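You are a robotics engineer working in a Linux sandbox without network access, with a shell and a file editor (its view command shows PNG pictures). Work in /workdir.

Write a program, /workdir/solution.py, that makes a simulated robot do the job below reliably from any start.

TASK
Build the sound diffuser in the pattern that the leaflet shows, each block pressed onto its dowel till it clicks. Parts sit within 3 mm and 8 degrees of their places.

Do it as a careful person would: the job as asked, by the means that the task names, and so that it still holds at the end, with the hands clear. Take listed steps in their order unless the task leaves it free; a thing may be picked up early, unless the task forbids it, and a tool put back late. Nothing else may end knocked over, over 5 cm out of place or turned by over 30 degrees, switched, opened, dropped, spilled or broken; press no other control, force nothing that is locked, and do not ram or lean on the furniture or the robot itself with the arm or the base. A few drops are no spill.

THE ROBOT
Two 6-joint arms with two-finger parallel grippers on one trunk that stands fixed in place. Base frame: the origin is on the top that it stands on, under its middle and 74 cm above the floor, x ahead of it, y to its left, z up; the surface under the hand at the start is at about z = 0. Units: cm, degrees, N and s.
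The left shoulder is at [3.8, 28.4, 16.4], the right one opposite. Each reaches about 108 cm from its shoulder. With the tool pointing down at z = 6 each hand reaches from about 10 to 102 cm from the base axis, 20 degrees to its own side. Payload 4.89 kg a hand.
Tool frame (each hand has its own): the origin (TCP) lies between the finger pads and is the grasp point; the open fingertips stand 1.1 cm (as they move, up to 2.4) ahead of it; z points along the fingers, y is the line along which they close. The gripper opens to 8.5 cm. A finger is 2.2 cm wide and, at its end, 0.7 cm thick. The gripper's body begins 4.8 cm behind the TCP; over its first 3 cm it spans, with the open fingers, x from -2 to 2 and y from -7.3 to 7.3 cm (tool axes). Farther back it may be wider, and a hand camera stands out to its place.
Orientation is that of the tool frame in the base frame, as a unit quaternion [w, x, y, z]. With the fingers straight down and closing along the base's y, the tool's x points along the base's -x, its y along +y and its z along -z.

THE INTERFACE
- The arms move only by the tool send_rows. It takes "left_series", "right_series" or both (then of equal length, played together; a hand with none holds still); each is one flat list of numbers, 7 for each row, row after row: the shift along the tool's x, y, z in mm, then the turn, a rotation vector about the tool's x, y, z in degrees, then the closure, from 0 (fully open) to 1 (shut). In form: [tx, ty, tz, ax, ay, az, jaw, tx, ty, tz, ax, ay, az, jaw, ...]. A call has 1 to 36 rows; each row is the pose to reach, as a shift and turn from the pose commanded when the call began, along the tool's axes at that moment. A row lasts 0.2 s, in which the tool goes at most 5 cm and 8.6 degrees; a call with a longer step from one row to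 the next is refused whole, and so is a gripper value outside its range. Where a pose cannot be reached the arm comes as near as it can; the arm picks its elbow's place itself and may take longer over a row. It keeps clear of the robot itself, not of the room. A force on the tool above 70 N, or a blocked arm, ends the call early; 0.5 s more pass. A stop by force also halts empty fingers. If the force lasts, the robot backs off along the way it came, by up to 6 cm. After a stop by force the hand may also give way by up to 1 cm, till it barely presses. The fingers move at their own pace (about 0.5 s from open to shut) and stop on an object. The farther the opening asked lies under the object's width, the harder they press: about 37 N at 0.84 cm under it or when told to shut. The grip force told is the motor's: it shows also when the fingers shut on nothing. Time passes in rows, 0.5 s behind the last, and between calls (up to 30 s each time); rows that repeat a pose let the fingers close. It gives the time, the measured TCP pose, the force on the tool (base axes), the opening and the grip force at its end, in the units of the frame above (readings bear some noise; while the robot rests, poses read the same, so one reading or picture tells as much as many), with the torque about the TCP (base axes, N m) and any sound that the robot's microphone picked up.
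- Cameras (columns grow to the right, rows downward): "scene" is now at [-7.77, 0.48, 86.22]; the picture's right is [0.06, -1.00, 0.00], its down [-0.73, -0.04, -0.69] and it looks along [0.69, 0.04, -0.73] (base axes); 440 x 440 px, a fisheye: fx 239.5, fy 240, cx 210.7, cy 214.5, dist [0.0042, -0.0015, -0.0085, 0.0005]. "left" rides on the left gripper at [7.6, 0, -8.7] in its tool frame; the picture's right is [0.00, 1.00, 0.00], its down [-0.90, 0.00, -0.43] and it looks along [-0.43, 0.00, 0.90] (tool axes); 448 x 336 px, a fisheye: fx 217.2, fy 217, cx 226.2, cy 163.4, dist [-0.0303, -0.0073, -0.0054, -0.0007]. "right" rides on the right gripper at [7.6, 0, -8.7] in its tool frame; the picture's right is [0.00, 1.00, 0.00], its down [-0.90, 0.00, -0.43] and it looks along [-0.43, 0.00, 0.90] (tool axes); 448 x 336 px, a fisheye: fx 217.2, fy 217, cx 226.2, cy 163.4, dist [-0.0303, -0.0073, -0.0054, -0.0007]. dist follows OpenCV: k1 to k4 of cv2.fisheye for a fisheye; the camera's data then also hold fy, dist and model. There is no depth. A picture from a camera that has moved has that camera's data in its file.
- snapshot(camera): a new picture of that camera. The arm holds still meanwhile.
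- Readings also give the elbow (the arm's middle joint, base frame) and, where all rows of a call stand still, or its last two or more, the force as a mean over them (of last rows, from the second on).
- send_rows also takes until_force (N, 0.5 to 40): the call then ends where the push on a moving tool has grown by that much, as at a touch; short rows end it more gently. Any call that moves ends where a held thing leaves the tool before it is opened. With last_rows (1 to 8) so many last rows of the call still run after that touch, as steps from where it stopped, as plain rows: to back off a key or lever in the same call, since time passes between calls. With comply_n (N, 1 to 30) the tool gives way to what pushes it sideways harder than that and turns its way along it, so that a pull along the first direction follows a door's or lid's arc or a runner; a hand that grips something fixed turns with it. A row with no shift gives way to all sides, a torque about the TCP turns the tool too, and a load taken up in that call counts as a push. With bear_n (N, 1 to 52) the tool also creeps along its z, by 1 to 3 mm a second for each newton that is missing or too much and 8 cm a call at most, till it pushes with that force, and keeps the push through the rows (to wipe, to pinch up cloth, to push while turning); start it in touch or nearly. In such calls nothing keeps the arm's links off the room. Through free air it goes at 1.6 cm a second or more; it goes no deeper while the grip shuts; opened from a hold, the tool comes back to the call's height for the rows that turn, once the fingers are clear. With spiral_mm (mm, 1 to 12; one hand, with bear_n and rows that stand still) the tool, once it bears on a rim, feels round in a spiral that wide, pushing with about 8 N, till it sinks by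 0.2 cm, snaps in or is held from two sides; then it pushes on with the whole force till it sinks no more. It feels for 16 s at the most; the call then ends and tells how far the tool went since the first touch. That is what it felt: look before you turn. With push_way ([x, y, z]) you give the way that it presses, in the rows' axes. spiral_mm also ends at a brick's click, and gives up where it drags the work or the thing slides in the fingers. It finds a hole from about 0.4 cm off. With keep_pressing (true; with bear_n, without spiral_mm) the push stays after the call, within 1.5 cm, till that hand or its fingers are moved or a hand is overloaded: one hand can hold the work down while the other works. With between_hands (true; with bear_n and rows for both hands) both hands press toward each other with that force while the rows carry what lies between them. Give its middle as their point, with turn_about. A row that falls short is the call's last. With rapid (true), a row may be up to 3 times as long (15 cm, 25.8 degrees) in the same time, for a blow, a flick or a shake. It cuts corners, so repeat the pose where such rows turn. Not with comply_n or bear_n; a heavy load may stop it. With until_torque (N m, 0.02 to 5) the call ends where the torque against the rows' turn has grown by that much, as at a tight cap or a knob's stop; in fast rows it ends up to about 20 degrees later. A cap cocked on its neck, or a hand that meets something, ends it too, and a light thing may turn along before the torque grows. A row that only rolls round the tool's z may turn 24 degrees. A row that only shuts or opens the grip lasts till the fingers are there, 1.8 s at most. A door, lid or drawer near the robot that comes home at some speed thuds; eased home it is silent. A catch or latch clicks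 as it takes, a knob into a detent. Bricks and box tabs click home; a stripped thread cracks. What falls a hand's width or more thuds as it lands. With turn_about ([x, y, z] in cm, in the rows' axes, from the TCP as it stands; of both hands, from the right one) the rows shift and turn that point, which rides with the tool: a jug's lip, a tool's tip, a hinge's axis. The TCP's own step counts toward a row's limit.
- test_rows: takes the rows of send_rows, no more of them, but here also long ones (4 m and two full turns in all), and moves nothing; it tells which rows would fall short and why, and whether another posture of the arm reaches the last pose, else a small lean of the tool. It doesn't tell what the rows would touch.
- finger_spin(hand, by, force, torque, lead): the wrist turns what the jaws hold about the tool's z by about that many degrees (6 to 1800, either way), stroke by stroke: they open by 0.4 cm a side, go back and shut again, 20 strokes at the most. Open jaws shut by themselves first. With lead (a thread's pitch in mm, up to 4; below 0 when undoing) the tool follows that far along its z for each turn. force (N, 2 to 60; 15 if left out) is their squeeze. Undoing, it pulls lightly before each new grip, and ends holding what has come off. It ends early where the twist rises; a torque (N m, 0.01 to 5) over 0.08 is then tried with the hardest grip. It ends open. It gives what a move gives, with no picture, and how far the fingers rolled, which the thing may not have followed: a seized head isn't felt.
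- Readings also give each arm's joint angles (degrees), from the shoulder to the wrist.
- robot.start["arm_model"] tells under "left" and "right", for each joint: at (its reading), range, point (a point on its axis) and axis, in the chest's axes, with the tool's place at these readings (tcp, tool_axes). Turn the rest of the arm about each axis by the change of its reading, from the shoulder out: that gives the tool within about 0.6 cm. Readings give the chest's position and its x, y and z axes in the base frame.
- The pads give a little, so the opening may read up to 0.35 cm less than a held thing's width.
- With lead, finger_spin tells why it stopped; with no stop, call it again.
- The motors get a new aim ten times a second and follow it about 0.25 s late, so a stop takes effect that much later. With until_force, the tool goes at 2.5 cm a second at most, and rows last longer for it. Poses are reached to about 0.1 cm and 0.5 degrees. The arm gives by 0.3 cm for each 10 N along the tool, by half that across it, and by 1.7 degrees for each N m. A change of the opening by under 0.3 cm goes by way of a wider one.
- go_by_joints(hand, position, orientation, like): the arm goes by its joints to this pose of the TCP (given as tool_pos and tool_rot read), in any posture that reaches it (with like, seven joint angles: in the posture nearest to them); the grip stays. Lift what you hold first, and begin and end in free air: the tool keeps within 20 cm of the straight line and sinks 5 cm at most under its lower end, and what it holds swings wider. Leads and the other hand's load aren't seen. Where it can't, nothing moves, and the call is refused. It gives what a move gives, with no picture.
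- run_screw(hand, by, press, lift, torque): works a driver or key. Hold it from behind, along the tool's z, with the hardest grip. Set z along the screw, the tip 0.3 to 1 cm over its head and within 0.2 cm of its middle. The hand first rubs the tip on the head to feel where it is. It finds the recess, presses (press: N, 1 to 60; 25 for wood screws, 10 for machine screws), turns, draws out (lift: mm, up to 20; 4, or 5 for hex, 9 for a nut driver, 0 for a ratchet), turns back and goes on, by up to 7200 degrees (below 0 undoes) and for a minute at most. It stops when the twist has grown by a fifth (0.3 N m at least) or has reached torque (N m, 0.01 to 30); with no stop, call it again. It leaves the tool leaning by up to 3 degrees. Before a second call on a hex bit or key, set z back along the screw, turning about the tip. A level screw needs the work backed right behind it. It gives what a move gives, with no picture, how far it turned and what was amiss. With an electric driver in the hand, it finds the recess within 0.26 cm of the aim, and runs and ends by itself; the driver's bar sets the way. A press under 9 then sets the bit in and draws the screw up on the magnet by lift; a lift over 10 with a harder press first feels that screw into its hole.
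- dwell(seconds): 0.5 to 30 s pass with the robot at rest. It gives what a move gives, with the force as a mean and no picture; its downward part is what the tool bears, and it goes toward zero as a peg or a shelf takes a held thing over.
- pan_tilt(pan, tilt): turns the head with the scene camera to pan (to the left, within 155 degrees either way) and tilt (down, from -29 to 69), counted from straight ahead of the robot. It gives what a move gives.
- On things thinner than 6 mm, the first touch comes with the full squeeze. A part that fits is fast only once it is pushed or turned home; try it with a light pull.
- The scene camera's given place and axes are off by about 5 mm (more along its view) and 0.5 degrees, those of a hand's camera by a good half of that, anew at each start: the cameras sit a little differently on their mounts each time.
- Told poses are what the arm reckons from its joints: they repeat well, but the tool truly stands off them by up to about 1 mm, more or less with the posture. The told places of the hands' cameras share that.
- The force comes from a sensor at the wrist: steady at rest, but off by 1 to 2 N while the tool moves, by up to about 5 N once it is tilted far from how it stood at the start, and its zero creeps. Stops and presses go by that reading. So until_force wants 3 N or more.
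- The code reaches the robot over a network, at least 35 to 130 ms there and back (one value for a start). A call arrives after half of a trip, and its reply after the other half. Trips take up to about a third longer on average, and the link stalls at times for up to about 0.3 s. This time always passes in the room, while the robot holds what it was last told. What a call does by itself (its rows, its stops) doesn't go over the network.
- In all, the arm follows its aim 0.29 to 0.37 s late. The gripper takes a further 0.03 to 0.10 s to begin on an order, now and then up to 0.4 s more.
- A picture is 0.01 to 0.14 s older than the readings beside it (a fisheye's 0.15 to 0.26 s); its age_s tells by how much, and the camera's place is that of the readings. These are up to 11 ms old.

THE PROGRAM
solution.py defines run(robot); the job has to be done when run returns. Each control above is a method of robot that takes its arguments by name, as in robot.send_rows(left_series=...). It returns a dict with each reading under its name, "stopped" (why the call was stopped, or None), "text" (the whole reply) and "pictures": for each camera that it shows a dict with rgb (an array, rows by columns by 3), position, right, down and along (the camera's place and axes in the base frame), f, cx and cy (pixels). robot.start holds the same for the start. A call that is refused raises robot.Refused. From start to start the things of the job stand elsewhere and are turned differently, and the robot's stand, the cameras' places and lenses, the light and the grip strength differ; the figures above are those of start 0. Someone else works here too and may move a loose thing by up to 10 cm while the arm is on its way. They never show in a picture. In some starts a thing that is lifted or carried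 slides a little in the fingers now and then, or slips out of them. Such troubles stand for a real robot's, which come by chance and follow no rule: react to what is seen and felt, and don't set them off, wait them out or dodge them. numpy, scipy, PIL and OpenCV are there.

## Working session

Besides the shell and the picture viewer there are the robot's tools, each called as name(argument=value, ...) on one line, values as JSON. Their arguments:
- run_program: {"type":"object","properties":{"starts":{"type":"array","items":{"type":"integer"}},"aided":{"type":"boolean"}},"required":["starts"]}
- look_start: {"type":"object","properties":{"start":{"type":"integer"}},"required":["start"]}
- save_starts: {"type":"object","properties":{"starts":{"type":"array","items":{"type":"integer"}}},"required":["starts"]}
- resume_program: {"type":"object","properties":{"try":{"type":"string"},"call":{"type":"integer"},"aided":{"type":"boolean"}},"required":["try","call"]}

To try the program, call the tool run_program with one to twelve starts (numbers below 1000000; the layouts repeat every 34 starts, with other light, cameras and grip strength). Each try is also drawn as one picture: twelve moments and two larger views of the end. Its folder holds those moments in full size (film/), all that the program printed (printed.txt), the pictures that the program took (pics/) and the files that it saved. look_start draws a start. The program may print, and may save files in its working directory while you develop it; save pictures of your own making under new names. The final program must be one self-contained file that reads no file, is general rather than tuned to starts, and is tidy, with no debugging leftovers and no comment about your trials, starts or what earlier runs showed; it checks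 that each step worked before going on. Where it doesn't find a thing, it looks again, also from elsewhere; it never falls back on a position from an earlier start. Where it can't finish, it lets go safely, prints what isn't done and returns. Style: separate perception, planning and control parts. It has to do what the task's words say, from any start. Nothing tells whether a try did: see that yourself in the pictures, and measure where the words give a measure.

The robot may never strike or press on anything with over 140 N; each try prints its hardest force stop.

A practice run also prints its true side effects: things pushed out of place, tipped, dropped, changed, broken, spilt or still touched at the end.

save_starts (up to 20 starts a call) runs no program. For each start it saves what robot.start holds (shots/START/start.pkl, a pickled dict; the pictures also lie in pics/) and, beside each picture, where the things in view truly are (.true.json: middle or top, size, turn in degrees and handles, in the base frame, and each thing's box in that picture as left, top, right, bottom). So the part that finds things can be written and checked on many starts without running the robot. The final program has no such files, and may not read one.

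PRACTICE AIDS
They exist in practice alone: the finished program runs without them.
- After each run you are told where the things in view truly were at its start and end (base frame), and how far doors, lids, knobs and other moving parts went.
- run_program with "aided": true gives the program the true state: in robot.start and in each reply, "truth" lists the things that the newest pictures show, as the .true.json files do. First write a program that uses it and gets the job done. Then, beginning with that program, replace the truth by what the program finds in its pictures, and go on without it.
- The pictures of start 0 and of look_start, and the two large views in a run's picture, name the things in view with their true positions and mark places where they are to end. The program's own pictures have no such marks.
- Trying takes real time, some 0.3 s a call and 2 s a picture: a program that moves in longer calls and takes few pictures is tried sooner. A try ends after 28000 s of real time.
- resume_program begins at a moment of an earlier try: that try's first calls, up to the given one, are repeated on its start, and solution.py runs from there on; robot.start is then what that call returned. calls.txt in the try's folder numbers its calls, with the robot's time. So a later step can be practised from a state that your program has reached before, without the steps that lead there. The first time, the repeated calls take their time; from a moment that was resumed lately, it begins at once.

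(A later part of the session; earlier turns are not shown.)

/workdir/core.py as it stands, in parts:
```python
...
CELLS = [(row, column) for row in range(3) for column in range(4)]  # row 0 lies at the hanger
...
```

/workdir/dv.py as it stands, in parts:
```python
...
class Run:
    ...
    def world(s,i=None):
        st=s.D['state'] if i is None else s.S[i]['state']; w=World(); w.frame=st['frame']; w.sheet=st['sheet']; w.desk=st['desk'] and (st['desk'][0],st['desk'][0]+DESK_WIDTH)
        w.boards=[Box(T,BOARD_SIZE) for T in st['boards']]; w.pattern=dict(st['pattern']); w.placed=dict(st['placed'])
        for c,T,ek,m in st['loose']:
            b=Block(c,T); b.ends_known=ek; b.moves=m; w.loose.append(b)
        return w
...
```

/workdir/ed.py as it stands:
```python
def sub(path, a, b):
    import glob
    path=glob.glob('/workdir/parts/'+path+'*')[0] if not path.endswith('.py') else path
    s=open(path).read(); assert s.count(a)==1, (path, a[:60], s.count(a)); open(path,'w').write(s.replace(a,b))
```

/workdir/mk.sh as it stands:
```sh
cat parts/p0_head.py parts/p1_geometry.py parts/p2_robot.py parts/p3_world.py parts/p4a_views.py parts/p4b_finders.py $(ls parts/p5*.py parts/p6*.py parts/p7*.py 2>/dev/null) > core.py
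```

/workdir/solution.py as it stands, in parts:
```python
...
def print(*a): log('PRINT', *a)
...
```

```bash
cd /workdir; sed -n 291,551p parts/p5_planning.py
```

```text
            own = np.concatenate([part[0] for part in arm.links(arm.inverse(T)[0], bulk=(1, 0))] + [self.fixtures()])
            if sphere_gap(bead(apply(T, CAMERA_AT), point, 1.0, 2.0)[:-1], own) > 0:
                legs, tries = self.route(side, T), tries + 1
                if legs or tries == 8:
                    return legs and Move(side, legs)
        return None

    # ---- picking

    def pick(self, block, purpose, tight=False):
        """A move to take a block: to "seat" it, to "turn" it a quarter nearer to upright, or to "shift" it."""
        margin, most_tilt = (0.0, MOST_TILT + 8) if tight else (GRASP_MARGIN, MOST_TILT)
        trials = []
        for side in SIDES:
            options = []
            for cost, grasp in grasps(block.colour):
                tools = [block.T @ flat_pose(0, 0, spin) @ grasp for spin in (0, 90, 180, 270)]
                tools = [T for T in tools if tilt(T) <= most_tilt]
                later = self.later_cost(side, block, grasp, purpose) if tools else None
                if later is not None:
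                    options += [(cost + later + (tilt(T) / 60) ** 2, T) for T in tools]
            if not options:
                continue
            costs, tools = (np.array(column) for column in zip(*options))
            costs += self.effort(side, tools)
            shut = self.clearance(side, tools, WIDTH, but=block)
            usable = (shut > margin) & (self.failed(tools) < 2)
            costs, tools, shut = costs[usable], tools[usable], shut[usable]
            for narrowness, opening in ((0, 7.4), (0.3, 6.4), (0.8, 5.6)) if len(tools) else ():
                room = self.clearance(side, tools, opening, but=block)
                total = costs + narrowness + np.maximum(1.2 - room, 0) + np.maximum(0.6 - shut, 0)
                trials += [(cost, side, T, opening) for cost, T, r in zip(total, tools, room) if r > margin]
        routes = 0
        for _, side, T, opening in sorted(trials, key=lambda trial: trial[0]):
            ready = self.free_pose(side, [backed(T, by) for by in (7, 10, 13, 17)], FULL_OPENING)
            if (ready is not None and self.clearance(side, straight(ready, T), opening, but=block).min() > margin
                    and self.lift(side, T, block)):
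                legs, routes = self.route(side, ready), routes + 1
                if legs or routes == 6:
                    return legs and Move(side, legs, T, opening, block)
        return None

    def later_cost(self, side, block, grasp, purpose):
        """What a grasp costs when the block is put down again; None if it doesn't serve the purpose."""
        if purpose == "seat":
            return tilt(grasp) / 10 if self.seatings(side, block.colour, grasp) else None
        for R in RESTING:
            gain = block.turns_left() - Block(block.colour, pose(R)).turns_left()
            if gain >= (purpose == "turn") and tilt(R @ grasp[:3, :3]) <= MOST_TILT:
                return (tilt(R @ grasp[:3, :3]) / 60) ** 2 - gain
        return None

    def lift(self, side, tool, block):
        """Poses that lift a block clear of its neighbours."""
        load = load_spheres(block.colour, inverse(block.T) @ tool, -0.6)
        lifts = [[shifted(tool, by * way) for by in np.arange(1.0, 12)] for way in self.ways_out(side, tool)]
        lifts = [poses for poses in lifts if self.clearance(side, poses, WIDTH, load, but=block).min() > 0]
        return max(lifts, default=None,
                   key=lambda poses: min(0, self.clearance(side, poses[-1], WIDTH, load, TRAVEL_MARGIN + 0.6, but=block)[0]))

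    def slides(self, block):
        """Ways in which a block can slide on the level, the shortest first."""
        world = self.world
        outline = apply(block.T, block_outline(block.colour, 1.5).points)
        things = world.screens(block) + world.frame_boxes() + world.leaflet_boxes() + world.keep_out()
        feet = self.fixtures()
        for slide in (length * way for length in (8, 12, 16) for way in compass(16)):
            path = outline + np.linspace(0, 1, 9)[:, None, None] * slide
            over = world.board_edge(path) < 0.3
            room = np.min([box.distance(path).min(1) for box in things]
                          + [(np.linalg.norm(path[..., None, :] - feet[:, :3], axis=-1) - feet[:, 3]).min((1, 2))], axis=0)
            if ((over[-1] == over[0].all()).all() and (over <= over[0]).all() and room.min() > min(0.5, room[0] - 0.1)
                    and world.on_desk(path[-1], 1).all() and 8 < (block.centre + slide)[0] < 64):
                yield slide

    def graspable_at(self, block, slide):
        here, block.T = block.T, shifted(block.T, slide)
        move, block.T = self.pick(block, "shift"), here
        return move is not None

    def drag(self, block):
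        """A move to slide a low block, under the shut fingertips, to where it can be grasped."""
        upright = np.abs(block.T[2, :3]).argmax()
        top = block.centre + block.half[upright] * np.sign(block.T[2, upright]) * block.T[:3, upright]
        if top[2] > 7 or self.drags >= MOST_DRAGS:
            return None
        turns = [turn(axis, lean) @ turn(Z, roll) @ DOWN for lean in (0, 15, 30, 42, 54) for axis in compass(12 if lean else 1)
                 for roll in range(0, 360, 45)]
        for slide in self.slides(block):
            touch = top - 0.9 * unit(slide) + 0.6 * Z  # behind the middle, or the block would tip over
            tools = np.array([pose(R, touch - R @ lowest_tip(R)) for R in turns])
            trials = [(cost + (tilt(T) / 45) ** 2 + max(0, 1.5 - room), side, T) for side in SIDES for cost, T, room in zip(
                self.effort(side, tools), tools, self.clearance(side, tools, 0, but=block)) if room > GRASP_MARGIN]
            if not trials or not all(self.graspable_at(block, share * slide) for share in (1, 0.7)):
                continue
            for _, side, T in sorted(trials, key=lambda trial: trial[0])[:30]:
                end = shifted(T, slide)
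                ready = self.free_pose(side, [backed(T, by) for by in (7, 10, 13, 17)], FULL_OPENING)
                path = [*straight(T if ready is None else ready, T), *straight(T, end), *straight(end, backed(end, 7))]
                legs = ready is not None and self.clearance(side, path, 0, but=block).min() > GRASP_MARGIN and self.route(side, ready)
                if legs:
                    return Move(side, legs, T, 0, block, slide=slide)
        return None

    def hindrances(self, blocks):
        """Loose blocks that may keep the arms from these, the likeliest first."""
        def nearness(block):
            to_base = min(np.hypot(*(block.centre - arm.base)[:2]) for arm in self.arms.values())
            tall = block.corners()[:, 2].max() > 7
            return min(*(np.linalg.norm(block.centre - target.centre) for target in blocks if target is not block),
                       self.world.frame_boxes()[0].distance(block.centre) + 2, to_base - 10 if tall else 99)

        return sorted((block for block in self.world.loose if blocks and nearness(block) < 16), key=nearness)

    def advance(self, block, tight=False):
        """A move that brings a block of the due colour nearer to its dowel, if only to a roomier spot."""
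        return (self.pick(block, "turn" if block.turns_left() else "seat", tight)
                or (block.moves < 2 and (tight or not block.turns_left()) and self.pick(block, "shift", tight)))

    def frees(self, blocks, due):
        """A move that could take a due block if these blocks were gone."""
        loose, self.world.loose = self.world.loose, [block for block in self.world.loose if block not in blocks]
        freed = next(filter(None, (self.advance(block, tight=True) for block in due if block not in blocks)), None)
        self.world.loose = loose
        return freed

    def picks(self):
        """Tries at a next move, the best first: off the frame, the colour that is due, then what is in its way."""
        world, self.wanted = self.world, NO_SPHERES
        due = sorted((block for block in world.loose if block.colour == world.due()), key=Block.turns_left)
        for block in world.loose:
            outline = apply(block.T, block_outline(block.colour, 1.1).points)
            if world.frame_boxes()[0].distance(outline * (1, 1, 0)).min() < 0.3:
                yield (block in due and self.advance(block)) or self.pick(block, "shift") or self.pick(block, "shift", True)
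        yield from (self.advance(block) for block in due)
        hindrances = [block for block in self.hindrances(due) if block.moves < MOST_MOVES]
        yield from (self.advance(block, tight=True) for block in due)
        for count in (1, 2, 3, len(hindrances)):
            for group in itertools.combinations(hindrances[:len(hindrances) if count > 3 else 8 - count], count):
                freed = self.frees(group, due)
                if freed:
                    spheres = self.swept(freed)
                    self.wanted = spheres[spheres[:, 2] - spheres[:, 3] < TRAVEL_HEIGHT - 2]
                    yield from (self.pick(block, "shift", tight) for tight in (False, True) for block in group)
        yield from (self.drag(block) for block in due if not self.pick(block, "shift", True))
        yield from (self.pick(block, "shift", True) for block in due + hindrances if block.moves < (MOST_MOVES if block in due else 1))

    def next_pick(self):
        return next(filter(None, self.picks()), None)

    # ---- putting down

    def seatings(self, side, colour, grasp):
        """(cost, cell, tool pose) for each way to press a block home that is held so."""
        if tilt(grasp) > 20:
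            return []
        world = self.world
        cells = [cell for cell in world.free_cells(colour) for _ in range(4)]
        tools = np.array([world.frame @ seat(cell, colour) @ flat_pose(0, 0, 90 * k) @ grasp for k, cell in enumerate(cells)])
        if not cells:
            return []
        room = np.min([self.clearance(side, [shifted(T, by * Z) for T in tools], opening)
                       for opening, by in ((WIDTH, 0), (RELEASE_OPENING, 0), (RELEASE_OPENING, 3), (WIDTH, 7))], axis=0)
        eyes = tools[:, :2, :3] @ CAMERA_AT + tools[:, :2, 3]
        to_base = np.min([np.linalg.norm(tools[:, :2, 3] - arm.base[:2], axis=1) for arm in self.arms.values()], axis=0)
        costs = (self.effort(side, tools) + 0.06 * np.linalg.norm(eyes - world.frame[:2, 3], axis=1)
                 + np.maximum(1.0 - room, 0) + 0.5 * np.maximum(27 - to_base, 0))
        return sorted((trial for trial, r in zip(zip(costs, cells, tools), room) if r > 0.2), key=lambda trial: trial[0])

    def seating(self, side):
        """A move to over a free dowel for the held block."""
        hand, world = self.hands[side], self.world
        colour = hand.block.colour
        tallest = max([DOWEL_TOP - PLATE_TOP] + [HEIGHTS[placed] for placed in world.placed.values()])
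        for _, cell, T in self.seatings(side, colour, hand.grasp)[:6]:
            column = apply(T, self.load(side)[:, :3])[None] + np.arange(0, 12, 2.0)[:, None, None] * Z
            if any(block.distance(column).min() < 0.3 for block in world.loose) or BRACKET.distance(column).min() < -0.1:
                continue
            ready = self.free_pose(side, [shifted(T, (tallest + by) * Z) for by in (2.5, 5.5, 9, 13)], WIDTH, self.load(side))
            legs = ready is not None and self.route(side, ready)
            if legs:
                return Move(side, legs, T, cell=cell)
        return None

    def descent(self, move):
        """Tool poses from over a cell to just over its dowel, each as far from the neighbours as can be."""
        world = self.world
        across = np.linspace(-1, 1, 7)
        footprint = apply(world.frame, grid(across, across, [0]) * WIDTH / 2 + (*PITCH * cell_offset(move.cell), 0))
        shifts = 0.3 * grid(across, across, [0]) @ world.frame[:3, :3].T
        neighbours = [(round(box.corners()[:, 2].max(), 1), box.distance(shifts[:, None] + footprint + box.centre[2] * Z).min(1))
                      for box in world.placed_boxes() + [BRACKET]]
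        stops = []
        for level in sorted({top for top, gaps in neighbours if gaps.min() < 0.7}, reverse=True):
            least = np.min([gaps for top, gaps in neighbours if top >= level], axis=0)
            best = shifts[(least - 0.1 * np.linalg.norm(shifts, axis=1)).argmax()]
            stops += [best + (level + 0.8) * Z, best + (level - 0.5) * Z]
        return [shifted(move.goal, stop - PLATE_TOP * Z) for stop in (*stops, (DOWEL_TOP + 0.4) * Z)]

    def pressing(self, box):
        """A move to press with the shut fingertips on a block that sits on its dowel."""
        tools = np.array([box.T @ flat_pose(0, 0, roll, box.half[2] + tip_lead(0) + 0.7) @ pose(DOWN) for roll in range(0, 360, 45)])
        trials = [(cost - room, side, T) for side in SIDES
                  for cost, T, room in zip(self.effort(side, tools), tools, self.clearance(side, tools, 0)) if room > 0]
        for _, side, T in sorted(trials, key=lambda trial: trial[0]):
            ready = self.free_pose(side, [backed(T, by) for by in (7, 10, 13, 17)], FULL_OPENING)
            legs = ready is not None and self.clearance(side, straight(ready, T), 0).min() > 0 and self.route(side, ready)
            if legs:
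                return Move(side, legs, T)
        return None

    def free_spots(self, colour, near, radius):
        """(cost, point) of flat places with room for a block and the hand, out of the way of the blocks that are due."""
        world = self.world
        spots = grid(np.arange(16, 59, 2.5), np.arange(world.desk[0] + 10, world.desk[1] - 11, 2.5), [0])
        edge = world.board_edge(spots)
        spots[edge < 0, 2] = BOARD_SIZE[2]
        boxes = world.loose + world.frame_boxes() + world.leaflet_boxes()
        room = np.min([box.distance(spots + 3 * Z) for box in boxes], axis=0) - radius
        to_base = np.min([np.linalg.norm(spots[:, :2] - arm.base[:2], axis=1) for arm in self.arms.values()], axis=0)
        costs = (0.4 * np.maximum(7 - room, 0) + 0.3 * np.maximum(11 - world.frame_boxes()[0].distance(spots), 0)
                 + 0.3 * np.maximum(32 - to_base, 0) + 0.025 * np.linalg.norm(spots[:, :2] - near[:2], axis=1))
        for block in world.loose:
            if block.colour == world.due() != colour:
                costs += 0.25 * np.maximum(20 - block.distance(spots), 0)
        if len(self.wanted):
            apart = np.linalg.norm(spots[:, None, :2] - self.wanted[:, :2], axis=-1) - self.wanted[:, 3]
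            costs += 3 * (apart.min(1) < radius + 1)
        usable = (np.abs(edge) > radius + 0.8) & (room > 1.5) & (to_base > 26)
        chosen = []
        for cost, spot in sorted(zip(costs[usable], spots[usable]), key=lambda pair: pair[0]):
            if len(chosen) < 20 and all(np.linalg.norm(spot - taken) > 4.5 for _, taken in chosen):
                chosen.append((cost, spot))
        return chosen

    def set_down(self, side):
        """A move to over a free spot, where the held block comes to rest as near to upright as the grasp lets it."""
        hand = self.hands[side]
        for R in (*RESTING, DOWN @ hand.grasp[:3, :3].T):
            if tilt(R @ hand.grasp[:3, :3]) > MOST_TILT + 10:
                continue
            extent = np.abs(R) @ hand.block.half
            rise = max(extent[2], tip_lead(WIDTH) + 0.35 - R[2] @ hand.grasp[:3, 3])
            options = [(cost, pose(turn(Z, yaw) @ R, spot + rise * Z) @ hand.grasp)
                       for cost, spot in self.free_spots(hand.block.colour, hand.T[:3, 3], np.hypot(*extent[:2]))
                       for yaw in range(0, 360, 30)]
            if not options:
                continue
            costs, tools = (np.array(column) for column in zip(*options))
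            room = np.min([self.clearance(side, [backed(T, by) for T in tools], opening)
                           for opening, by in ((WIDTH, 0), (7.0, 0), (7.0, 4), (7.0, 9))], axis=0)
            onward = self.clearance(side, tools @ inverse(hand.grasp) @ onward_grasp(hand.block.colour, R), 7.4)
            costs += self.effort(side, tools) + np.maximum(1.5 - room, 0) + 3 * np.clip(1.2 - onward, 0, 1)
            for i in [i for i in np.argsort(costs) if room[i] > GRASP_MARGIN][:12]:
                ready = self.free_pose(side, [shifted(tools[i], by * Z) for by in (3, 6, 10, 14)], WIDTH, self.load(side))
                legs = ready is not None and self.route(side, ready)
                if legs:
                    return Move(side, legs, tools[i])
        return None
```

```bash
cd /workdir; python3 - <<'E'
from ed import sub
sub('p7', '''        self.fresh_looks = 0  # at the whole desk, since a block last clicked home
''', '''        self.fresh_looks = 0  # at the whole desk, since a block last clicked home
        self.loosened = 0  # blocks that popped off their catch, and couldn't be pressed home again
''')
sub('p7', '''        del body.pops[0]
        if not body.clicked:
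            print("Not done: a block has popped off its catch, and wasn't heard to click home again.")
''', '''        del body.pops[0]
        self.loosened += not body.clicked
''')
sub('p7', '''        left = [cell for cell in CELLS if cell not in self.world.placed]
        print(f"Not done: the dowels at (row, column) {left} have no block." if left else "All twelve blocks have clicked home.")
''', '''        bare = [cell for cell in CELLS if cell not in self.world.placed]
        loosened = self.loosened + len(self.body.pops)
        if bare:
            print(f"Not done: the dowels at (row, column) {bare} have no block.")
        if loosened:
            print(f"Not done: {loosened} of the blocks popped off the catch, and weren't heard to click home again.")
        if not bare and not loosened:
            print("All twelve blocks have clicked home.")
''')
E
sh mk.sh; cp core.py solution.py; python3 -m py_compile solution.py && python3 -c "import solution; print('ok', solution.run)"; python3 -m pyflakes solution.py 2>&1 | head; grep -n -i "open(\|pickle\|truth\|debug\|start [0-9]\|trial\b.*#\|TODO" solution.py | head; wc solution.py; tail -32 solution.py; md5sum solution.py
```

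```text
ok <function run at 0x7fbba272d9e0>
python3.13: No module named pyflakes
  2416  14998 123006 solution.py
    def finish(self):
        """Lets go of what is still held, takes the hands away, and tells what isn't done."""
        for attempt in range(6):
            try:
                side = self.busy_hand()
                if side:
                    (self.set_down if attempt < 3 else self.let_go)(side)
                    continue
                for side in SIDES:
                    legs = self.planner.parking(side)
                    if legs and not self.planner.is_parked(side):
                        self.body.travel(side, legs)
                break
            except Setback as trouble:
                print("While clearing the hands:", trouble)
        bare = [cell for cell in CELLS if cell not in self.world.placed]
        loosened = self.loosened + len(self.body.pops)
        if bare:
            print(f"Not done: the dowels at (row, column) {bare} have no block.")
        if loosened:
            print(f"Not done: {loosened} of the blocks popped off the catch, and weren't heard to click home again.")
        if not bare and not loosened:
            print("All twelve blocks have clicked home.")


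def run(robot):
    builder = Builder(robot)
    try:
        builder.build()
    except (Setback, Stuck) as reason:
        print("Stopping:", reason)
    builder.finish()
985942ce0df98f70a2a05fc146f20d18  solution.py
```

run_program(starts=[600,601,602,603,604,605,606,607,608,609,610,611])

```text
start 600: the program ran to its end; ended at 708 s after 366 calls; force stops 0; side effects: none; picture: runs/039_start600/film.png
truly, at the start (base frame, cm): diffuser frame middle [26.6, -2.5, 1.6], turned -1.0 degrees; diffuser block middle [28.4, 12.9, 2.6], turned 62.0 degrees; diffuser block middle [23.9, -32.3, 2.6], turned -149.0 degrees; diffuser block middle [22.8, 23.5, 2.6], turned -14.0 degrees; diffuser block middle [24.2, -47.9, 3.9], turned 73.0 degrees; diffuser block middle [37.0, 24.4, 5.1], turned 107.0 degrees; diffuser block middle [45.4, -20.9, 4.0], turned -82.0 degrees; diffuser block middle [36.4, 13.7, 5.1], turned 42.0 degrees; diffuser block middle [38.1, -39.9, 3.9], turned 17.0 degrees; diffuser block middle [56.7, 31.6, 2.3], turned 69.0 degrees; diffuser block middle [47.2, -37.7, 6.4], turned 0.0 degrees; diffuser block middle [50.2, -10.9, 5.3], turned -58.0 degrees; diffuser block middle [40.9, -60.4, 2.3], turned 154.0 degrees; diffuser leaflet middle [66.1, -2.4, 13.3], turned -89.0 degrees; block board middle [37.1, -37.2, 0.6], turned -93.0 degrees; block board middle [36.4, 25.6, 0.6], turned -88.0 degrees
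truly, at the end (base frame, cm): diffuser frame middle [26.6, -2.6, 1.6], turned -1.0 degrees; diffuser block middle [29.0, 0.5, 3.5], turned 89.0 degrees; diffuser block middle [24.2, -4.1, 3.5], turned 179.0 degrees; diffuser block middle [19.5, -8.8, 3.5], turned -1.0 degrees; diffuser block middle [33.6, -4.2, 4.8], turned 89.0 degrees; diffuser block middle [24.2, -8.8, 6.0], turned 89.0 degrees; diffuser block middle [33.7, 0.5, 6.0], turned -1.0 degrees; diffuser block middle [28.9, -4.2, 6.0], turned -1.0 degrees; diffuser block middle [28.9, -8.9, 4.8], turned 89.0 degrees; diffuser block middle [19.6, 0.6, 4.8], turned -90.0 degrees; diffuser block middle [33.6, -8.9, 7.3], turned -1.0 degrees; diffuser block middle [24.3, 0.6, 7.3], turned -1.0 degrees; diffuser block middle [19.5, -4.1, 7.3], turned 89.0 degrees
truly, parts that move: film viewer take-up reel turns from 0 (shut) to 360 (open) degrees: 0 at the start, 0 to 0 on the way, 0 at the end
Trying again: the orange block isn't where it was
All twelve blocks have clicked home.

start 601: the program ran to its end; ended at 688 s after 342 calls; force stops 0; side effects: none; picture: runs/039_start601/film.png
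truly, at the start (base frame, cm): diffuser frame middle [37.0, -13.0, 1.6], turned -90.0 degrees; diffuser block middle [23.6, 20.5, 2.6], turned -119.0 degrees; diffuser block middle [50.7, -12.9, 1.5], turned -88.0 degrees; diffuser block middle [33.1, 32.4, 2.4], turned 27.0 degrees; diffuser block middle [38.8, -57.9, 3.9], turned -165.0 degrees; diffuser block middle [39.3, 17.3, 5.1], turned -123.0 degrees; diffuser block middle [22.9, -13.8, 4.0], turned 178.0 degrees; diffuser block middle [47.5, 9.4, 5.1], turned -163.0 degrees; diffuser block middle [34.5, -45.7, 3.9], turned -38.0 degrees; diffuser block middle [41.1, 30.9, 3.9], turned 102.0 degrees; diffuser block middle [26.3, -50.2, 6.4], turned 118.0 degrees; diffuser block middle [63.9, 21.7, 2.3], turned -103.0 degrees; diffuser block middle [25.3, -37.5, 6.4], turned 165.0 degrees; duster middle [61.8, -99.2, 12.1], its own corners [[74.0, -85.5, 12.1], [49.0, -86.8, 12.1], [50.1, -112.0, 12.1], [75.0, -110.7, 12.1]], 100% lying open; film viewer take-up reel middle [31.2, -87.9, 26.0], turned to 0.0 degrees (shut 0.0, open 360.0); film viewer lamp switch middle [39.0, -106.5, 18.9], turned to -0.0 degrees (shut 0.0, open 40.0)
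truly, at the end (base frame, cm): diffuser frame middle [37.0, -12.9, 1.6], turned -90.0 degrees; diffuser block middle [35.4, -10.6, 3.5], turned -90.0 degrees; diffuser block middle [40.1, -15.3, 3.5], turned -90.0 degrees; diffuser block middle [30.7, -5.9, 3.5], turned 0.0 degrees; diffuser block middle [35.4, -20.0, 4.8], turned -180.0 degrees; diffuser block middle [40.1, -20.0, 6.0], turned -179.0 degrees; diffuser block middle [30.7, -10.6, 6.0], turned -180.0 degrees; diffuser block middle [35.4, -15.3, 6.0], turned -180.0 degrees; diffuser block middle [30.7, -15.3, 4.8], turned 0.0 degrees; diffuser block middle [40.1, -5.9, 4.8], turned 90.0 degrees; diffuser block middle [35.4, -5.9, 7.3], turned -180.0 degrees; diffuser block middle [40.1, -10.6, 7.3], turned -90.0 degrees; diffuser block middle [30.7, -20.0, 7.3], turned -90.0 degrees
truly, parts that move: film viewer take-up reel turns from 0 (shut) to 360 (open) degrees: 0 at the start, 0 to 0 on the way, 0 at the end; film viewer lamp switch turns from 0 (shut) to 40 (open) degrees: -0 at the start, -0 to -0 on the way, -0 at the end
Trying again: the right hand didn't arrive: stopped in row 7 (right hand): the held thing left the tool; the commanded pose is now the measured one
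The cream block has slipped out of the right hand.
All twelve blocks have clicked home.

start 602: the program ran to its end; ended at 723 s after 354 calls; force stops 0; side effects: none; picture: runs/039_start602/film.png
truly, at the start (base frame, cm): diffuser frame middle [40.5, 3.7, 1.6], turned 103.0 degrees; diffuser block middle [30.8, 52.7, 2.3], turned 29.0 degrees; diffuser block middle [22.8, 6.3, 1.5], turned -180.0 degrees; diffuser block middle [38.7, 24.7, 2.6], turned -168.0 degrees; diffuser block middle [22.8, -18.0, 3.9], turned 96.0 degrees; diffuser block middle [19.0, 42.7, 4.0], turned 7.0 degrees; diffuser block middle [36.3, -14.2, 5.1], turned 18.0 degrees; diffuser block middle [44.0, 57.5, 2.3], turned -107.0 degrees; diffuser block middle [35.8, -25.9, 3.9], turned -118.0 degrees; diffuser block middle [51.9, 46.9, 3.9], turned 133.0 degrees; diffuser block middle [21.5, -1.3, 5.3], turned 139.0 degrees; diffuser block middle [28.6, 43.6, 6.4], turned 126.0 degrees; diffuser block middle [17.0, -35.0, 5.3], turned 99.0 degrees; block board middle [38.5, 37.5, 0.6], turned -90.0 degrees; diffuser leaflet middle [66.0, 2.9, 13.3], turned -91.0 degrees; block board middle [34.6, -26.8, 0.6], turned -85.0 degrees
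truly, at the end (base frame, cm): diffuser frame middle [40.3, 3.8, 1.6], turned 103.0 degrees; diffuser block middle [36.7, 5.4, 3.5], turned -168.0 degrees; diffuser block middle [48.0, -1.7, 3.5], turned -167.0 degrees; diffuser block middle [42.4, 1.9, 3.5], turned 103.0 degrees; diffuser block middle [38.8, -3.8, 4.8], turned 13.0 degrees; diffuser block middle [41.3, 6.4, 6.0], turned 13.0 degrees; diffuser block middle [46.9, 2.9, 6.0], turned 13.0 degrees; diffuser block middle [35.7, 10.0, 6.0], turned 13.0 degrees; diffuser block middle [40.3, 11.0, 4.8], turned -77.0 degrees; diffuser block middle [45.9, 7.5, 4.8], turned 103.0 degrees; diffuser block middle [43.4, -2.7, 7.3], turned 103.0 degrees; diffuser block middle [44.8, 12.1, 7.3], turned -167.0 degrees; diffuser block middle [37.8, 0.8, 7.3], turned -167.0 degrees
truly, parts that move: film viewer take-up reel turns from 0 (shut) to 360 (open) degrees: 0 at the start, 0 to 0 on the way, 0 at the end
All twelve blocks have clicked home.

start 603: the program ran to its end; ended at 1090 s after 522 calls; force stops 0; side effects: none; picture: runs/039_start603/film.png
truly, at the start (base frame, cm): diffuser frame middle [34.2, 1.6, 1.6], turned 169.0 degrees; diffuser block middle [55.3, 28.4, 2.2], turned -57.0 degrees; diffuser block middle [19.3, -36.0, 1.5], turned 2.0 degrees; diffuser block middle [26.2, 18.3, 2.6], turned 34.0 degrees; diffuser block middle [57.0, -44.2, 3.3], turned -145.0 degrees; diffuser block middle [41.2, 26.7, 5.1], turned -115.0 degrees; diffuser block middle [50.5, -13.1, 2.3], turned -117.0 degrees; diffuser block middle [56.3, 41.1, 4.5], turned 46.0 degrees; diffuser block middle [43.4, -27.6, 3.9], turned -44.0 degrees; diffuser block middle [19.4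, 29.5, 3.3], turned -130.0 degrees; diffuser block middle [20.1, -17.5, 5.3], turned -139.0 degrees; diffuser block middle [46.2, 52.4, 2.3], turned -25.0 degrees; diffuser block middle [14.1, -26.5, 2.3], turned -33.0 degrees; diffuser leaflet middle [66.5, -12.3, 13.3], turned -87.0 degrees; block board middle [37.7, 30.0, 0.6], turned -89.0 degrees; block board middle [38.5, -33.5, 0.6], turned -90.0 degrees
truly, at the end (base frame, cm): diffuser frame middle [34.2, 1.6, 1.6], turned 169.0 degrees; diffuser block middle [36.8, 2.7, 3.5], turned -101.0 degrees; diffuser block middle [31.3, -1.0, 3.5], turned 79.0 degrees; diffuser block middle [42.3, 6.4, 3.5], turned -11.0 degrees; diffuser block middle [40.5, -2.8, 4.8], turned 169.0 degrees; diffuser block middle [37.7, 7.3, 6.0], turned -101.0 degrees; diffuser block middle [32.2, 3.6, 6.0], turned 168.0 degrees; diffuser block middle [26.7, -0.1, 6.0], turned -101.0 degrees; diffuser block middle [27.6, 4.5, 4.8], turned 79.0 degrees; diffuser block middle [33.1, 8.2, 4.8], turned 169.0 degrees; diffuser block middle [41.4, 1.8, 7.3], turned 79.0 degrees; diffuser block middle [35.9, -1.9, 7.3], turned -101.0 degrees; diffuser block middle [28.5, 9.1, 7.3], turned 169.0 degrees
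truly, parts that move: film viewer take-up reel turns from 0 (shut) to 360 (open) degrees: 0 at the start, 0 to 0 on the way, 0 at the end
Trying again: the cream block wasn't grasped
Trying again: the cream block wasn't grasped
Trying again: the cream block wasn't grasped
Trying again: the cream block wasn't grasped
Trying again: the orange block wasn't grasped
All twelve blocks have clicked home.

start 604: the program ran to its end; ended at 758 s after 378 calls; force stops 0; side effects: none; picture: runs/039_start604/film.png
truly, at the start (base frame, cm): diffuser frame middle [34.8, 3.0, 1.6], turned 87.0 degrees; diffuser block middle [25.0, 50.2, 2.6], turned -138.0 degrees; diffuser block middle [26.0, -37.3, 2.6], turned -97.0 degrees; diffuser block middle [49.4, 16.7, 1.5], turned 109.0 degrees; diffuser block middle [37.7, -36.4, 3.9], turned -45.0 degrees; diffuser block middle [37.0, 51.1, 5.1], turned 90.0 degrees; diffuser block middle [35.5, -14.5, 5.1], turned 178.0 degrees; diffuser block middle [41.1, 56.3, 2.3], turned 130.0 degrees; diffuser block middle [17.8, -31.2, 2.3], turned -70.0 degrees; diffuser block middle [19.6, 37.0, 2.8], turned -60.0 degrees; diffuser block middle [19.0, -1.2, 5.3], turned 16.0 degrees; diffuser block middle [27.8, 19.6, 5.3], turned -88.0 degrees; diffuser block middle [37.3, -26.4, 6.4], turned -159.0 degrees; diffuser leaflet middle [66.4, 4.7, 13.3], turned -86.0 degrees; block board middle [38.5, -23.5, 0.6], turned -90.0 degrees; block board middle [38.5, 37.5, 0.6], turned -90.0 degrees
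truly, at the end (base frame, cm): diffuser frame middle [34.8, 3.0, 1.6], turned 87.0 degrees; diffuser block middle [31.8, 5.5, 3.5], turned -3.0 degrees; diffuser block middle [36.2, 0.5, 3.5], turned -93.0 degrees; diffuser block middle [40.7, -4.4, 3.5], turned 177.0 degrees; diffuser block middle [31.3, -3.9, 4.8], turned 87.0 degrees; diffuser block middle [32.0, 10.2, 6.0], turned -93.0 degrees; diffuser block middle [40.9, 0.3, 6.0], turned 87.0 degrees; diffuser block middle [36.5, 5.2, 6.0], turned -93.0 degrees; diffuser block middle [41.2, 5.0, 4.8], turned -93.0 degrees; diffuser block middle [36.7, 9.9, 4.8], turned -93.0 degrees; diffuser block middle [41.4, 9.7, 7.3], turned 87.0 degrees; diffuser block middle [31.5, 0.8, 7.3], turned 177.0 degrees; diffuser block middle [36.0, -4.2, 7.3], turned 88.0 degrees
truly, parts that move: film viewer take-up reel turns from 0 (shut) to 360 (open) degrees: 0 at the start, 0 to 0 on the way, 0 at the end
All twelve blocks have clicked home.

start 605: the program ran to its end; ended at 871 s after 426 calls; force stops 0; side effects: none; picture: runs/039_start605/film.png
truly, at the start (base frame, cm): diffuser frame middle [28.4, -3.6, 1.6], turned 72.0 degrees; diffuser block middle [28.2, 42.9, 2.2], turned 175.0 degrees; diffuser block middle [45.9, -3.1, 1.5], turned -149.0 degrees; diffuser block middle [30.3, 17.3, 2.6], turned -175.0 degrees; diffuser block middle [55.7, -51.7, 2.3], turned -155.0 degrees; diffuser block middle [40.2, 38.0, 5.1], turned 152.0 degrees; diffuser block middle [34.2, -45.7, 5.1], turned -3.0 degrees; diffuser block middle [48.3, 20.3, 5.1], turned 129.0 degrees; diffuser block middle [50.1, -16.1, 2.8], turned -96.0 degrees; diffuser block middle [52.5, 36.5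, 3.9], turned 174.0 degrees; diffuser block middle [43.2, -25.8, 6.4], turned 29.0 degrees; diffuser block middle [13.8, 30.6, 2.3], turned -68.0 degrees; diffuser block middle [23.6, -42.3, 6.4], turned 85.0 degrees; diffuser leaflet middle [66.8, -9.9, 13.3], turned -90.0 degrees; block board middle [38.5, -33.5, 0.6], turned -90.0 degrees; block board middle [38.5, 27.5, 0.6], turned -90.0 degrees
truly, at the end (base frame, cm): diffuser frame middle [28.3, -3.5, 1.6], turned 72.0 degrees; diffuser block middle [26.0, -0.3, 3.5], turned -18.0 degrees; diffuser block middle [32.1, -12.1, 3.5], turned 163.0 degrees; diffuser block middle [29.1, -6.2, 3.5], turned 162.0 degrees; diffuser block middle [23.1, -9.3, 4.8], turned 163.0 degrees; diffuser block middle [27.4, 4.2, 6.0], turned -18.0 degrees; diffuser block middle [30.5, -1.8, 6.0], turned 73.0 degrees; diffuser block middle [33.5, -7.7, 6.0], turned 162.0 degrees; diffuser block middle [35.0, -3.2, 4.8], turned -18.0 degrees; diffuser block middle [31.9, 2.7, 4.8], turned 162.0 degrees; diffuser block middle [36.4, 1.3, 7.3], turned -17.0 degrees; diffuser block middle [27.6, -10.7, 7.3], turned 72.0 degrees; diffuser block middle [24.6, -4.8, 7.3], turned -108.0 degrees
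truly, parts that move: film viewer take-up reel turns from 0 (shut) to 360 (open) degrees: 0 at the start, 0 to 0 on the way, 0 at the end; gear table second top drawer slides from 0 (shut) to 400 (open) mm: 0 at the start, 0 to 0 on the way, 0 at the end
Trying again: the left hand didn't arrive: stopped in row 9 (left hand): the held thing left the tool; the commanded pose is now the measured one
The cream block has slipped out of the left hand.
Trying again: the right hand didn't arrive: stopped in row 7 (right hand): the held thing left the tool; the commanded pose is now the measured one
The orange block has slipped out of the right hand.
All twelve blocks have clicked home.

start 606: the program ran to its end; ended at 791 s after 397 calls; force stops 0; side effects: none; picture: runs/039_start606/film.png
truly, at the start (base frame, cm): diffuser frame middle [17.1, -0.2, 1.6], turned 0.0 degrees; diffuser block middle [43.5, 16.2, 2.1], turned -42.0 degrees; diffuser block middle [48.0, -5.7, 1.5], turned -88.0 degrees; diffuser block middle [39.8, 0.3, 1.5], turned -170.0 degrees; diffuser block middle [38.2, -9.3, 2.8], turned -102.0 degrees; diffuser block middle [59.2, 38.1, 2.3], turned 54.0 degrees; diffuser block middle [53.5, -40.3, 5.1], turned -115.0 degrees; diffuser block middle [19.2, 27.2, 4.4], turned 140.0 degrees; diffuser block middle [40.4, -20.1, 3.9], turned 105.0 degrees; diffuser block middle [25.5, 45.4, 3.9], turned -94.0 degrees; diffuser block middle [22.4, -28.9, 6.4], turned -56.0 degrees; diffuser block middle [46.5, 31.9, 6.4], turned 29.0 degrees; diffuser block middle [38.3, -37.0, 6.4], turned -162.0 degrees; diffuser leaflet middle [66.0, -6.9, 13.3], turned -87.0 degrees; block board middle [38.5, 32.5, 0.6], turned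 -90.0 degrees; block board middle [37.7, -28.5, 0.6], turned -87.0 degrees
truly, at the end (base frame, cm): diffuser frame middle [17.1, -0.3, 1.6], turned 0.0 degrees; diffuser block middle [10.1, -6.6, 3.5], turned 180.0 degrees; diffuser block middle [19.5, 2.8, 3.5], turned 0.0 degrees; diffuser block middle [14.8, -1.9, 3.5], turned 180.0 degrees; diffuser block middle [24.2, -1.9, 4.8], turned 180.0 degrees; diffuser block middle [19.5, -1.9, 6.0], turned 0.0 degrees; diffuser block middle [14.8, -6.6, 6.0], turned 0.0 degrees; diffuser block middle [24.2, 2.8, 6.0], turned 180.0 degrees; diffuser block middle [19.5, -6.6, 4.8], turned 90.0 degrees; diffuser block middle [10.1, 2.8, 4.8], turned -91.0 degrees; diffuser block middle [24.2, -6.6, 7.3], turned 0.0 degrees; diffuser block middle [10.1, -1.9, 7.3], turned -180.0 degrees; diffuser block middle [14.8, 2.8, 7.3], turned 180.0 degrees
truly, parts that move: film viewer take-up reel turns from 0 (shut) to 360 (open) degrees: 0 at the start, 0 to 0 on the way, 0 at the end
Trying again: the left hand didn't arrive: stopped in row 7 (left hand): the held thing left the tool; the commanded pose is now the measured one
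The cream block has slipped out of the left hand.
Trying again: the left hand didn't arrive: stopped in row 7 (left hand): the held thing left the tool; the commanded pose is now the measured one
The orange block has slipped out of the left hand.
Trying again: the left hand didn't arrive: stopped in row 7 (left hand): the held thing left the tool; the commanded pose is now the measured one
The blue block has slipped out of the left hand.
Trying again: the right hand didn't arrive: stopped in row 7 (right hand): the held thing left the tool; the commanded pose is now the measured one
The black block has slipped out of the right hand.
All twelve blocks have clicked home.

start 607: the program ran to its end; ended at 738 s after 375 calls; force stops 0; side effects: none; picture: runs/039_start607/film.png
truly, at the start (base frame, cm): diffuser frame middle [27.0, -3.0, 1.6], turned -90.0 degrees; diffuser block middle [16.8, 17.7, 2.6], turned -105.0 degrees; diffuser block middle [9.0, 2.4, 1.5], turned -158.0 degrees; diffuser block middle [26.6, 11.3, 2.1], turned 84.0 degrees; diffuser block middle [8.7, -21.4, 2.8], turned -34.0 degrees; diffuser block middle [18.0, 27.2, 5.1], turned 10.0 degrees; diffuser block middle [18.1, -37.0, 5.1], turned 180.0 degrees; diffuser block middle [33.7, 40.1, 5.1], turned -100.0 degrees; diffuser block middle [29.5, -36.7, 3.9], turned -45.0 degrees; diffuser block middle [21.0, 42.8, 3.6], turned 131.0 degrees; diffuser block middle [38.9, -13.8, 2.3], turned -18.0 degrees; diffuser block middle [42.0, 21.8, 6.4], turned -91.0 degrees; diffuser block middle [29.8, -45.1, 6.4], turned -132.0 degrees; diffuser leaflet middle [56.7, 8.8, 13.3], turned -89.0 degrees; block board middle [28.5, 27.5, 0.6], turned -90.0 degrees
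truly, at the end (base frame, cm): diffuser frame middle [26.9, -3.0, 1.6], turned -90.0 degrees; diffuser block middle [25.3, -0.6, 3.5], turned -90.0 degrees; diffuser block middle [20.6, 4.1, 3.5], turned 179.0 degrees; diffuser block middle [30.0, -5.4, 3.5], turned 90.0 degrees; diffuser block middle [20.6, -5.3, 4.8], turned -1.0 degrees; diffuser block middle [30.0, -10.1, 6.0], turned -90.0 degrees; diffuser block middle [25.3, -5.3, 6.0], turned -180.0 degrees; diffuser block middle [20.6, -0.6, 6.0], turned -90.0 degrees; diffuser block middle [25.3, -10.0, 4.8], turned 0.0 degrees; diffuser block middle [30.0, 4.0, 4.8], turned 180.0 degrees; diffuser block middle [20.6, -10.0, 7.3], turned 90.0 degrees; diffuser block middle [25.3, 4.1, 7.3], turned 0.0 degrees; diffuser block middle [30.0, -0.7, 7.3], turned 0.0 degrees
truly, parts that move: film viewer take-up reel turns from 0 (shut) to 360 (open) degrees: 0 at the start, 0 to 0 on the way, 0 at the end
Trying again: the left hand didn't arrive: stopped in row 7 (left hand): the held thing left the tool; the commanded pose is now the measured one
The cream block has slipped out of the left hand.
All twelve blocks have clicked home.

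start 608: the program ran to its end; ended at 1118 s after 570 calls; force stops 0; side effects: none; picture: runs/039_start608/film.png
truly, at the start (base frame, cm): diffuser frame middle [29.5, 5.8, 1.6], turned 89.0 degrees; diffuser block middle [19.7, 25.2, 1.5], turned -164.0 degrees; diffuser block middle [29.0, -26.9, 2.6], turned 164.0 degrees; diffuser block middle [39.2, 24.0, 2.6], turned 120.0 degrees; diffuser block middle [50.9, -7.7, 3.5], turned -38.0 degrees; diffuser block middle [46.0, 15.5, 4.0], turned -22.0 degrees; diffuser block middle [39.9, -27.6, 5.1], turned 43.0 degrees; diffuser block middle [36.3, 33.9, 5.1], turned -69.0 degrees; diffuser block middle [30.4, -39.9, 3.3], turned 103.0 degrees; diffuser block middle [26.7, 37.2, 3.9], turned -177.0 degrees; diffuser block middle [15.2, -16.5, 2.3], turned 97.0 degrees; diffuser block middle [46.0, 60.0, 2.3], turned 152.0 degrees; diffuser block middle [62.8, -22.4, 2.3], turned 26.0 degrees; diffuser leaflet middle [67.4, 15.2, 13.3], turned -92.0 degrees; block board middle [38.5, -23.5, 0.6], turned -90.0 degrees; block board middle [38.5, 37.5, 0.6], turned -90.0 degrees
truly, at the end (base frame, cm): diffuser frame middle [29.6, 5.7, 1.6], turned 89.0 degrees; diffuser block middle [26.5, 8.1, 3.5], turned 179.0 degrees; diffuser block middle [35.7, -1.4, 3.5], turned 179.0 degrees; diffuser block middle [31.1, 3.4, 3.5], turned 89.0 degrees; diffuser block middle [31.3, 12.8, 4.8], turned -1.0 degrees; diffuser block middle [26.6, 12.8, 6.0], turned -1.0 degrees; diffuser block middle [35.8, 3.3, 6.0], turned 89.0 degrees; diffuser block middle [31.2, 8.1, 6.0], turned -1.0 degrees; diffuser block middle [26.3, -1.3, 4.8], turned -91.0 degrees; diffuser block middle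 [35.9, 8.0, 4.8], turned 179.0 degrees; diffuser block middle [36.0, 12.7, 7.3], turned 89.0 degrees; diffuser block middle [26.4, 3.4, 7.3], turned 89.0 degrees; diffuser block middle [31.0, -1.3, 7.3], turned 89.0 degrees
truly, parts that move: film viewer take-up reel turns from 0 (shut) to 360 (open) degrees: 0 at the start, 0 to 0 on the way, 0 at the end
Trying again: the left hand didn't arrive: stopped in row 8 (left hand): the held thing left the tool; the commanded pose is now the measured one
The cream block has slipped out of the left hand.
Trying again: the left hand didn't arrive: stopped in row 7 (left hand): the held thing left the tool; the commanded pose is now the measured one
The blue block has slipped out of the left hand.
Trying again: the left hand didn't arrive: stopped in row 7 (left hand): the held thing left the tool; the commanded pose is now the measured one
The blue block has slipped out of the left hand.
Trying again: the left hand didn't arrive: stopped in row 7 (left hand): the held thing left the tool; the commanded pose is now the measured one
The black block has slipped out of the left hand.
All twelve blocks have clicked home.

start 609: the program ran to its end; ended at 647 s after 323 calls; force stops 0; side effects: none; picture: runs/039_start609/film.png
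truly, at the start (base frame, cm): diffuser frame middle [39.3, 6.1, 1.6], turned 1.0 degrees; diffuser block middle [21.0, 14.4, 1.5], turned -68.0 degrees; diffuser block middle [32.5, -21.9, 2.6], turned -124.0 degrees; diffuser block middle [55.1, 39.4, 2.3], turned -91.0 degrees; diffuser block middle [36.5, -12.8, 3.9], turned 80.0 degrees; diffuser block middle [50.9, 20.4, 4.0], turned 99.0 degrees; diffuser block middle [20.0, 4.4, 4.0], turned -159.0 degrees; diffuser block middle [41.9, 29.1, 5.1], turned 91.0 degrees; diffuser block middle [57.0, -20.2, 3.2], turned 80.0 degrees; diffuser block middle [35.9, 21.3, 3.4], turned -125.0 degrees; diffuser block middle [37.7, -31.8, 6.4], turned -30.0 degrees; diffuser block middle [34.1, 41.6, 6.4], turned 170.0 degrees; diffuser block middle [27.1, -34.6, 6.4], turned 55.0 degrees; diffuser leaflet middle [66.8, 9.3, 13.3], turned -93.0 degrees; block board middle [38.5, -23.5, 0.6], turned -90.0 degrees; block board middle [38.5, 37.5, 0.6], turned -90.0 degrees
truly, at the end (base frame, cm): diffuser frame middle [39.1, 6.2, 1.6], turned 1.0 degrees; diffuser block middle [36.8, 4.6, 3.5], turned -89.0 degrees; diffuser block middle [32.2, -0.2, 3.5], turned 1.0 degrees; diffuser block middle [41.4, 9.3, 3.5], turned -89.0 degrees; diffuser block middle [32.0, 9.2, 4.8], turned 91.0 degrees; diffuser block middle [36.9, -0.1, 6.0], turned 91.0 degrees; diffuser block middle [41.5, 4.6, 6.0], turned -179.0 degrees; diffuser block middle [46.1, 9.4, 6.0], turned -179.0 degrees; diffuser block middle [46.2, 4.7, 4.8], turned 1.0 degrees; diffuser block middle [41.6, -0.1, 4.8], turned -179.0 degrees; diffuser block middle [32.1, 4.5, 7.3], turned 91.0 degrees; diffuser block middle [36.7, 9.3, 7.3], turned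 -179.0 degrees; diffuser block middle [37.7, -38.6, 3.1], turned 68.0 degrees
truly, parts that move: film viewer take-up reel turns from 0 (shut) to 360 (open) degrees: 0 at the start, 0 to 0 on the way, 0 at the end
Trying again: the orange block isn't where it was
The orange block has slipped out of the right hand.
Trying again: the right hand didn't arrive: stopped in row 1 (right hand): the held thing left the tool; the commanded pose is now the measured one
Trying again: the right hand didn't arrive: stopped in row 7 (right hand): the held thing left the tool; the commanded pose is now the measured one
The black block has slipped out of the right hand.
Stopping: no black block can be found or reached
Not done: the dowels at (row, column) [(2, 3)] have no block.

start 610: the program ran to its end; ended at 608 s after 302 calls; force stops 0; side effects: none; picture: runs/039_start610/film.png
truly, at the start (base frame, cm): diffuser frame middle [22.7, -9.1, 1.6], turned 6.0 degrees; diffuser block middle [56.1, 25.1, 2.1], turned -55.0 degrees; diffuser block middle [33.4, -52.0, 2.6], turned -103.0 degrees; diffuser block middle [33.6, 13.5, 2.6], turned 77.0 degrees; diffuser block middle [39.0, -18.7, 2.8], turned 57.0 degrees; diffuser block middle [41.8, 16.4, 5.1], turned -45.0 degrees; diffuser block middle [45.6, -50.6, 5.1], turned -16.0 degrees; diffuser block middle [47.6, 25.5, 5.1], turned -159.0 degrees; diffuser block middle [52.9, -46.7, 3.9], turned -112.0 degrees; diffuser block middle [21.0, 10.2, 3.4], turned -127.0 degrees; diffuser block middle [40.7, -33.6, 6.4], turned 104.0 degrees; diffuser block middle [41.2, -6.7, 5.3], turned -128.0 degrees; diffuser block middle [26.0, -40.8, 6.4], turned -135.0 degrees; film viewer plug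 middle [19.7, -73.5, 21.5], turned 90.0 degrees; film viewer take-up reel middle [31.2, -82.9, 26.0], turned to 0.0 degrees (shut 0.0, open 360.0); film viewer cord middle [21.4, -80.2, 13.4]
truly, at the end (base frame, cm): diffuser frame middle [22.7, -9.2, 1.6], turned 5.0 degrees; diffuser block middle [24.7, -5.9, 3.5], turned 5.0 degrees; diffuser block middle [20.5, -11.0, 3.5], turned 96.0 degrees; diffuser block middle [16.2, -16.1, 3.5], turned 5.0 degrees; diffuser block middle [15.3, -6.8, 4.8], turned 95.0 degrees; diffuser block middle [20.9, -15.7, 6.0], turned -175.0 degrees; diffuser block middle [25.1, -10.6, 6.0], turned 6.0 degrees; diffuser block middle [29.4, -5.4, 6.0], turned -85.0 degrees; diffuser block middle [25.6, -15.2, 4.8], turned -84.0 degrees; diffuser block middle [29.8, -10.1, 4.8], turned -84.0 degrees; diffuser block middle [30.3, -14.8, 7.3], turned -174.0 degrees; diffuser block middle [15.8, -11.5, 7.3], turned 6.0 degrees; diffuser block middle [20.0, -6.3, 7.3], turned -84.0 degrees
truly, parts that move: film viewer take-up reel turns from 0 (shut) to 360 (open) degrees: 0 at the start, 0 to 0 on the way, 0 at the end
Trying again: the frame wasn't where it had been
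All twelve blocks have clicked home.

start 611: the program ran to its end; ended at 808 s after 407 calls; force stops 0; side effects: none; picture: runs/039_start611/film.png
truly, at the start (base frame, cm): diffuser frame middle [22.1, -4.5, 1.6], turned -105.0 degrees; diffuser block middle [21.7, 30.7, 2.6], turned 30.0 degrees; diffuser block middle [50.4, -35.0, 1.5], turned 86.0 degrees; diffuser block middle [24.1, 42.5, 2.4], turned -43.0 degrees; diffuser block middle [22.5, -34.6, 3.9], turned 1.0 degrees; diffuser block middle [42.2, 6.9, 4.0], turned -65.0 degrees; diffuser block middle [30.4, -53.4, 2.3], turned -29.0 degrees; diffuser block middle [54.5, 26.2, 2.3], turned -36.0 degrees; diffuser block middle [13.3, -28.0, 2.8], turned 128.0 degrees; diffuser block middle [47.8, 37.7, 3.9], turned -138.0 degrees; diffuser block middle [44.6, -14.0, 5.3], turned 6.0 degrees; diffuser block middle [35.9, 19.6, 6.4], turned 113.0 degrees; diffuser block middle [50.8, -43.4, 5.3], turned 105.0 degrees; diffuser leaflet middle [62.8, -8.6, 13.3], turned -92.0 degrees; block board middle [32.3, -33.4, 0.6], turned -89.0 degrees; block board middle [33.5, 27.5, 0.6], turned -90.0 degrees
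truly, at the end (base frame, cm): diffuser frame middle [22.0, -4.4, 1.6], turned -105.0 degrees; diffuser block middle [24.5, -7.5, 3.5], turned -15.0 degrees; diffuser block middle [21.1, -1.8, 3.5], turned 166.0 degrees; diffuser block middle [17.8, 4.0, 3.5], turned 165.0 degrees; diffuser block middle [18.7, -10.9, 4.8], turned 75.0 degrees; diffuser block middle [16.6, -0.6, 6.0], turned -15.0 degrees; diffuser block middle [23.3, -12.1, 6.0], turned 75.0 degrees; diffuser block middle [19.9, -6.3, 6.0], turned -14.0 degrees; diffuser block middle [15.4, -5.1, 4.8], turned 75.0 degrees; diffuser block middle [26.8, 1.6, 4.8], turned -104.0 degrees; diffuser block middle [25.7, -3.0, 7.3], turned -14.0 degrees; diffuser block middle [22.3, 2.8, 7.3], turned 166.0 degrees; diffuser block middle [14.2, -9.7, 7.3], turned 76.0 degrees
truly, parts that move: film viewer take-up reel turns from 0 (shut) to 360 (open) degrees: 0 at the start, 0 to 0 on the way, 0 at the end
Trying again: the left hand didn't arrive: stopped in row 22 (left hand): the held thing left the tool; the commanded pose is now the measured one
The blue block has slipped out of the left hand.
Trying again: the left hand didn't arrive: stopped in row 7 (left hand): the held thing left the tool; the commanded pose is now the measured one
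The blue block has slipped out of the left hand.
All twelve blocks have clicked home.
```

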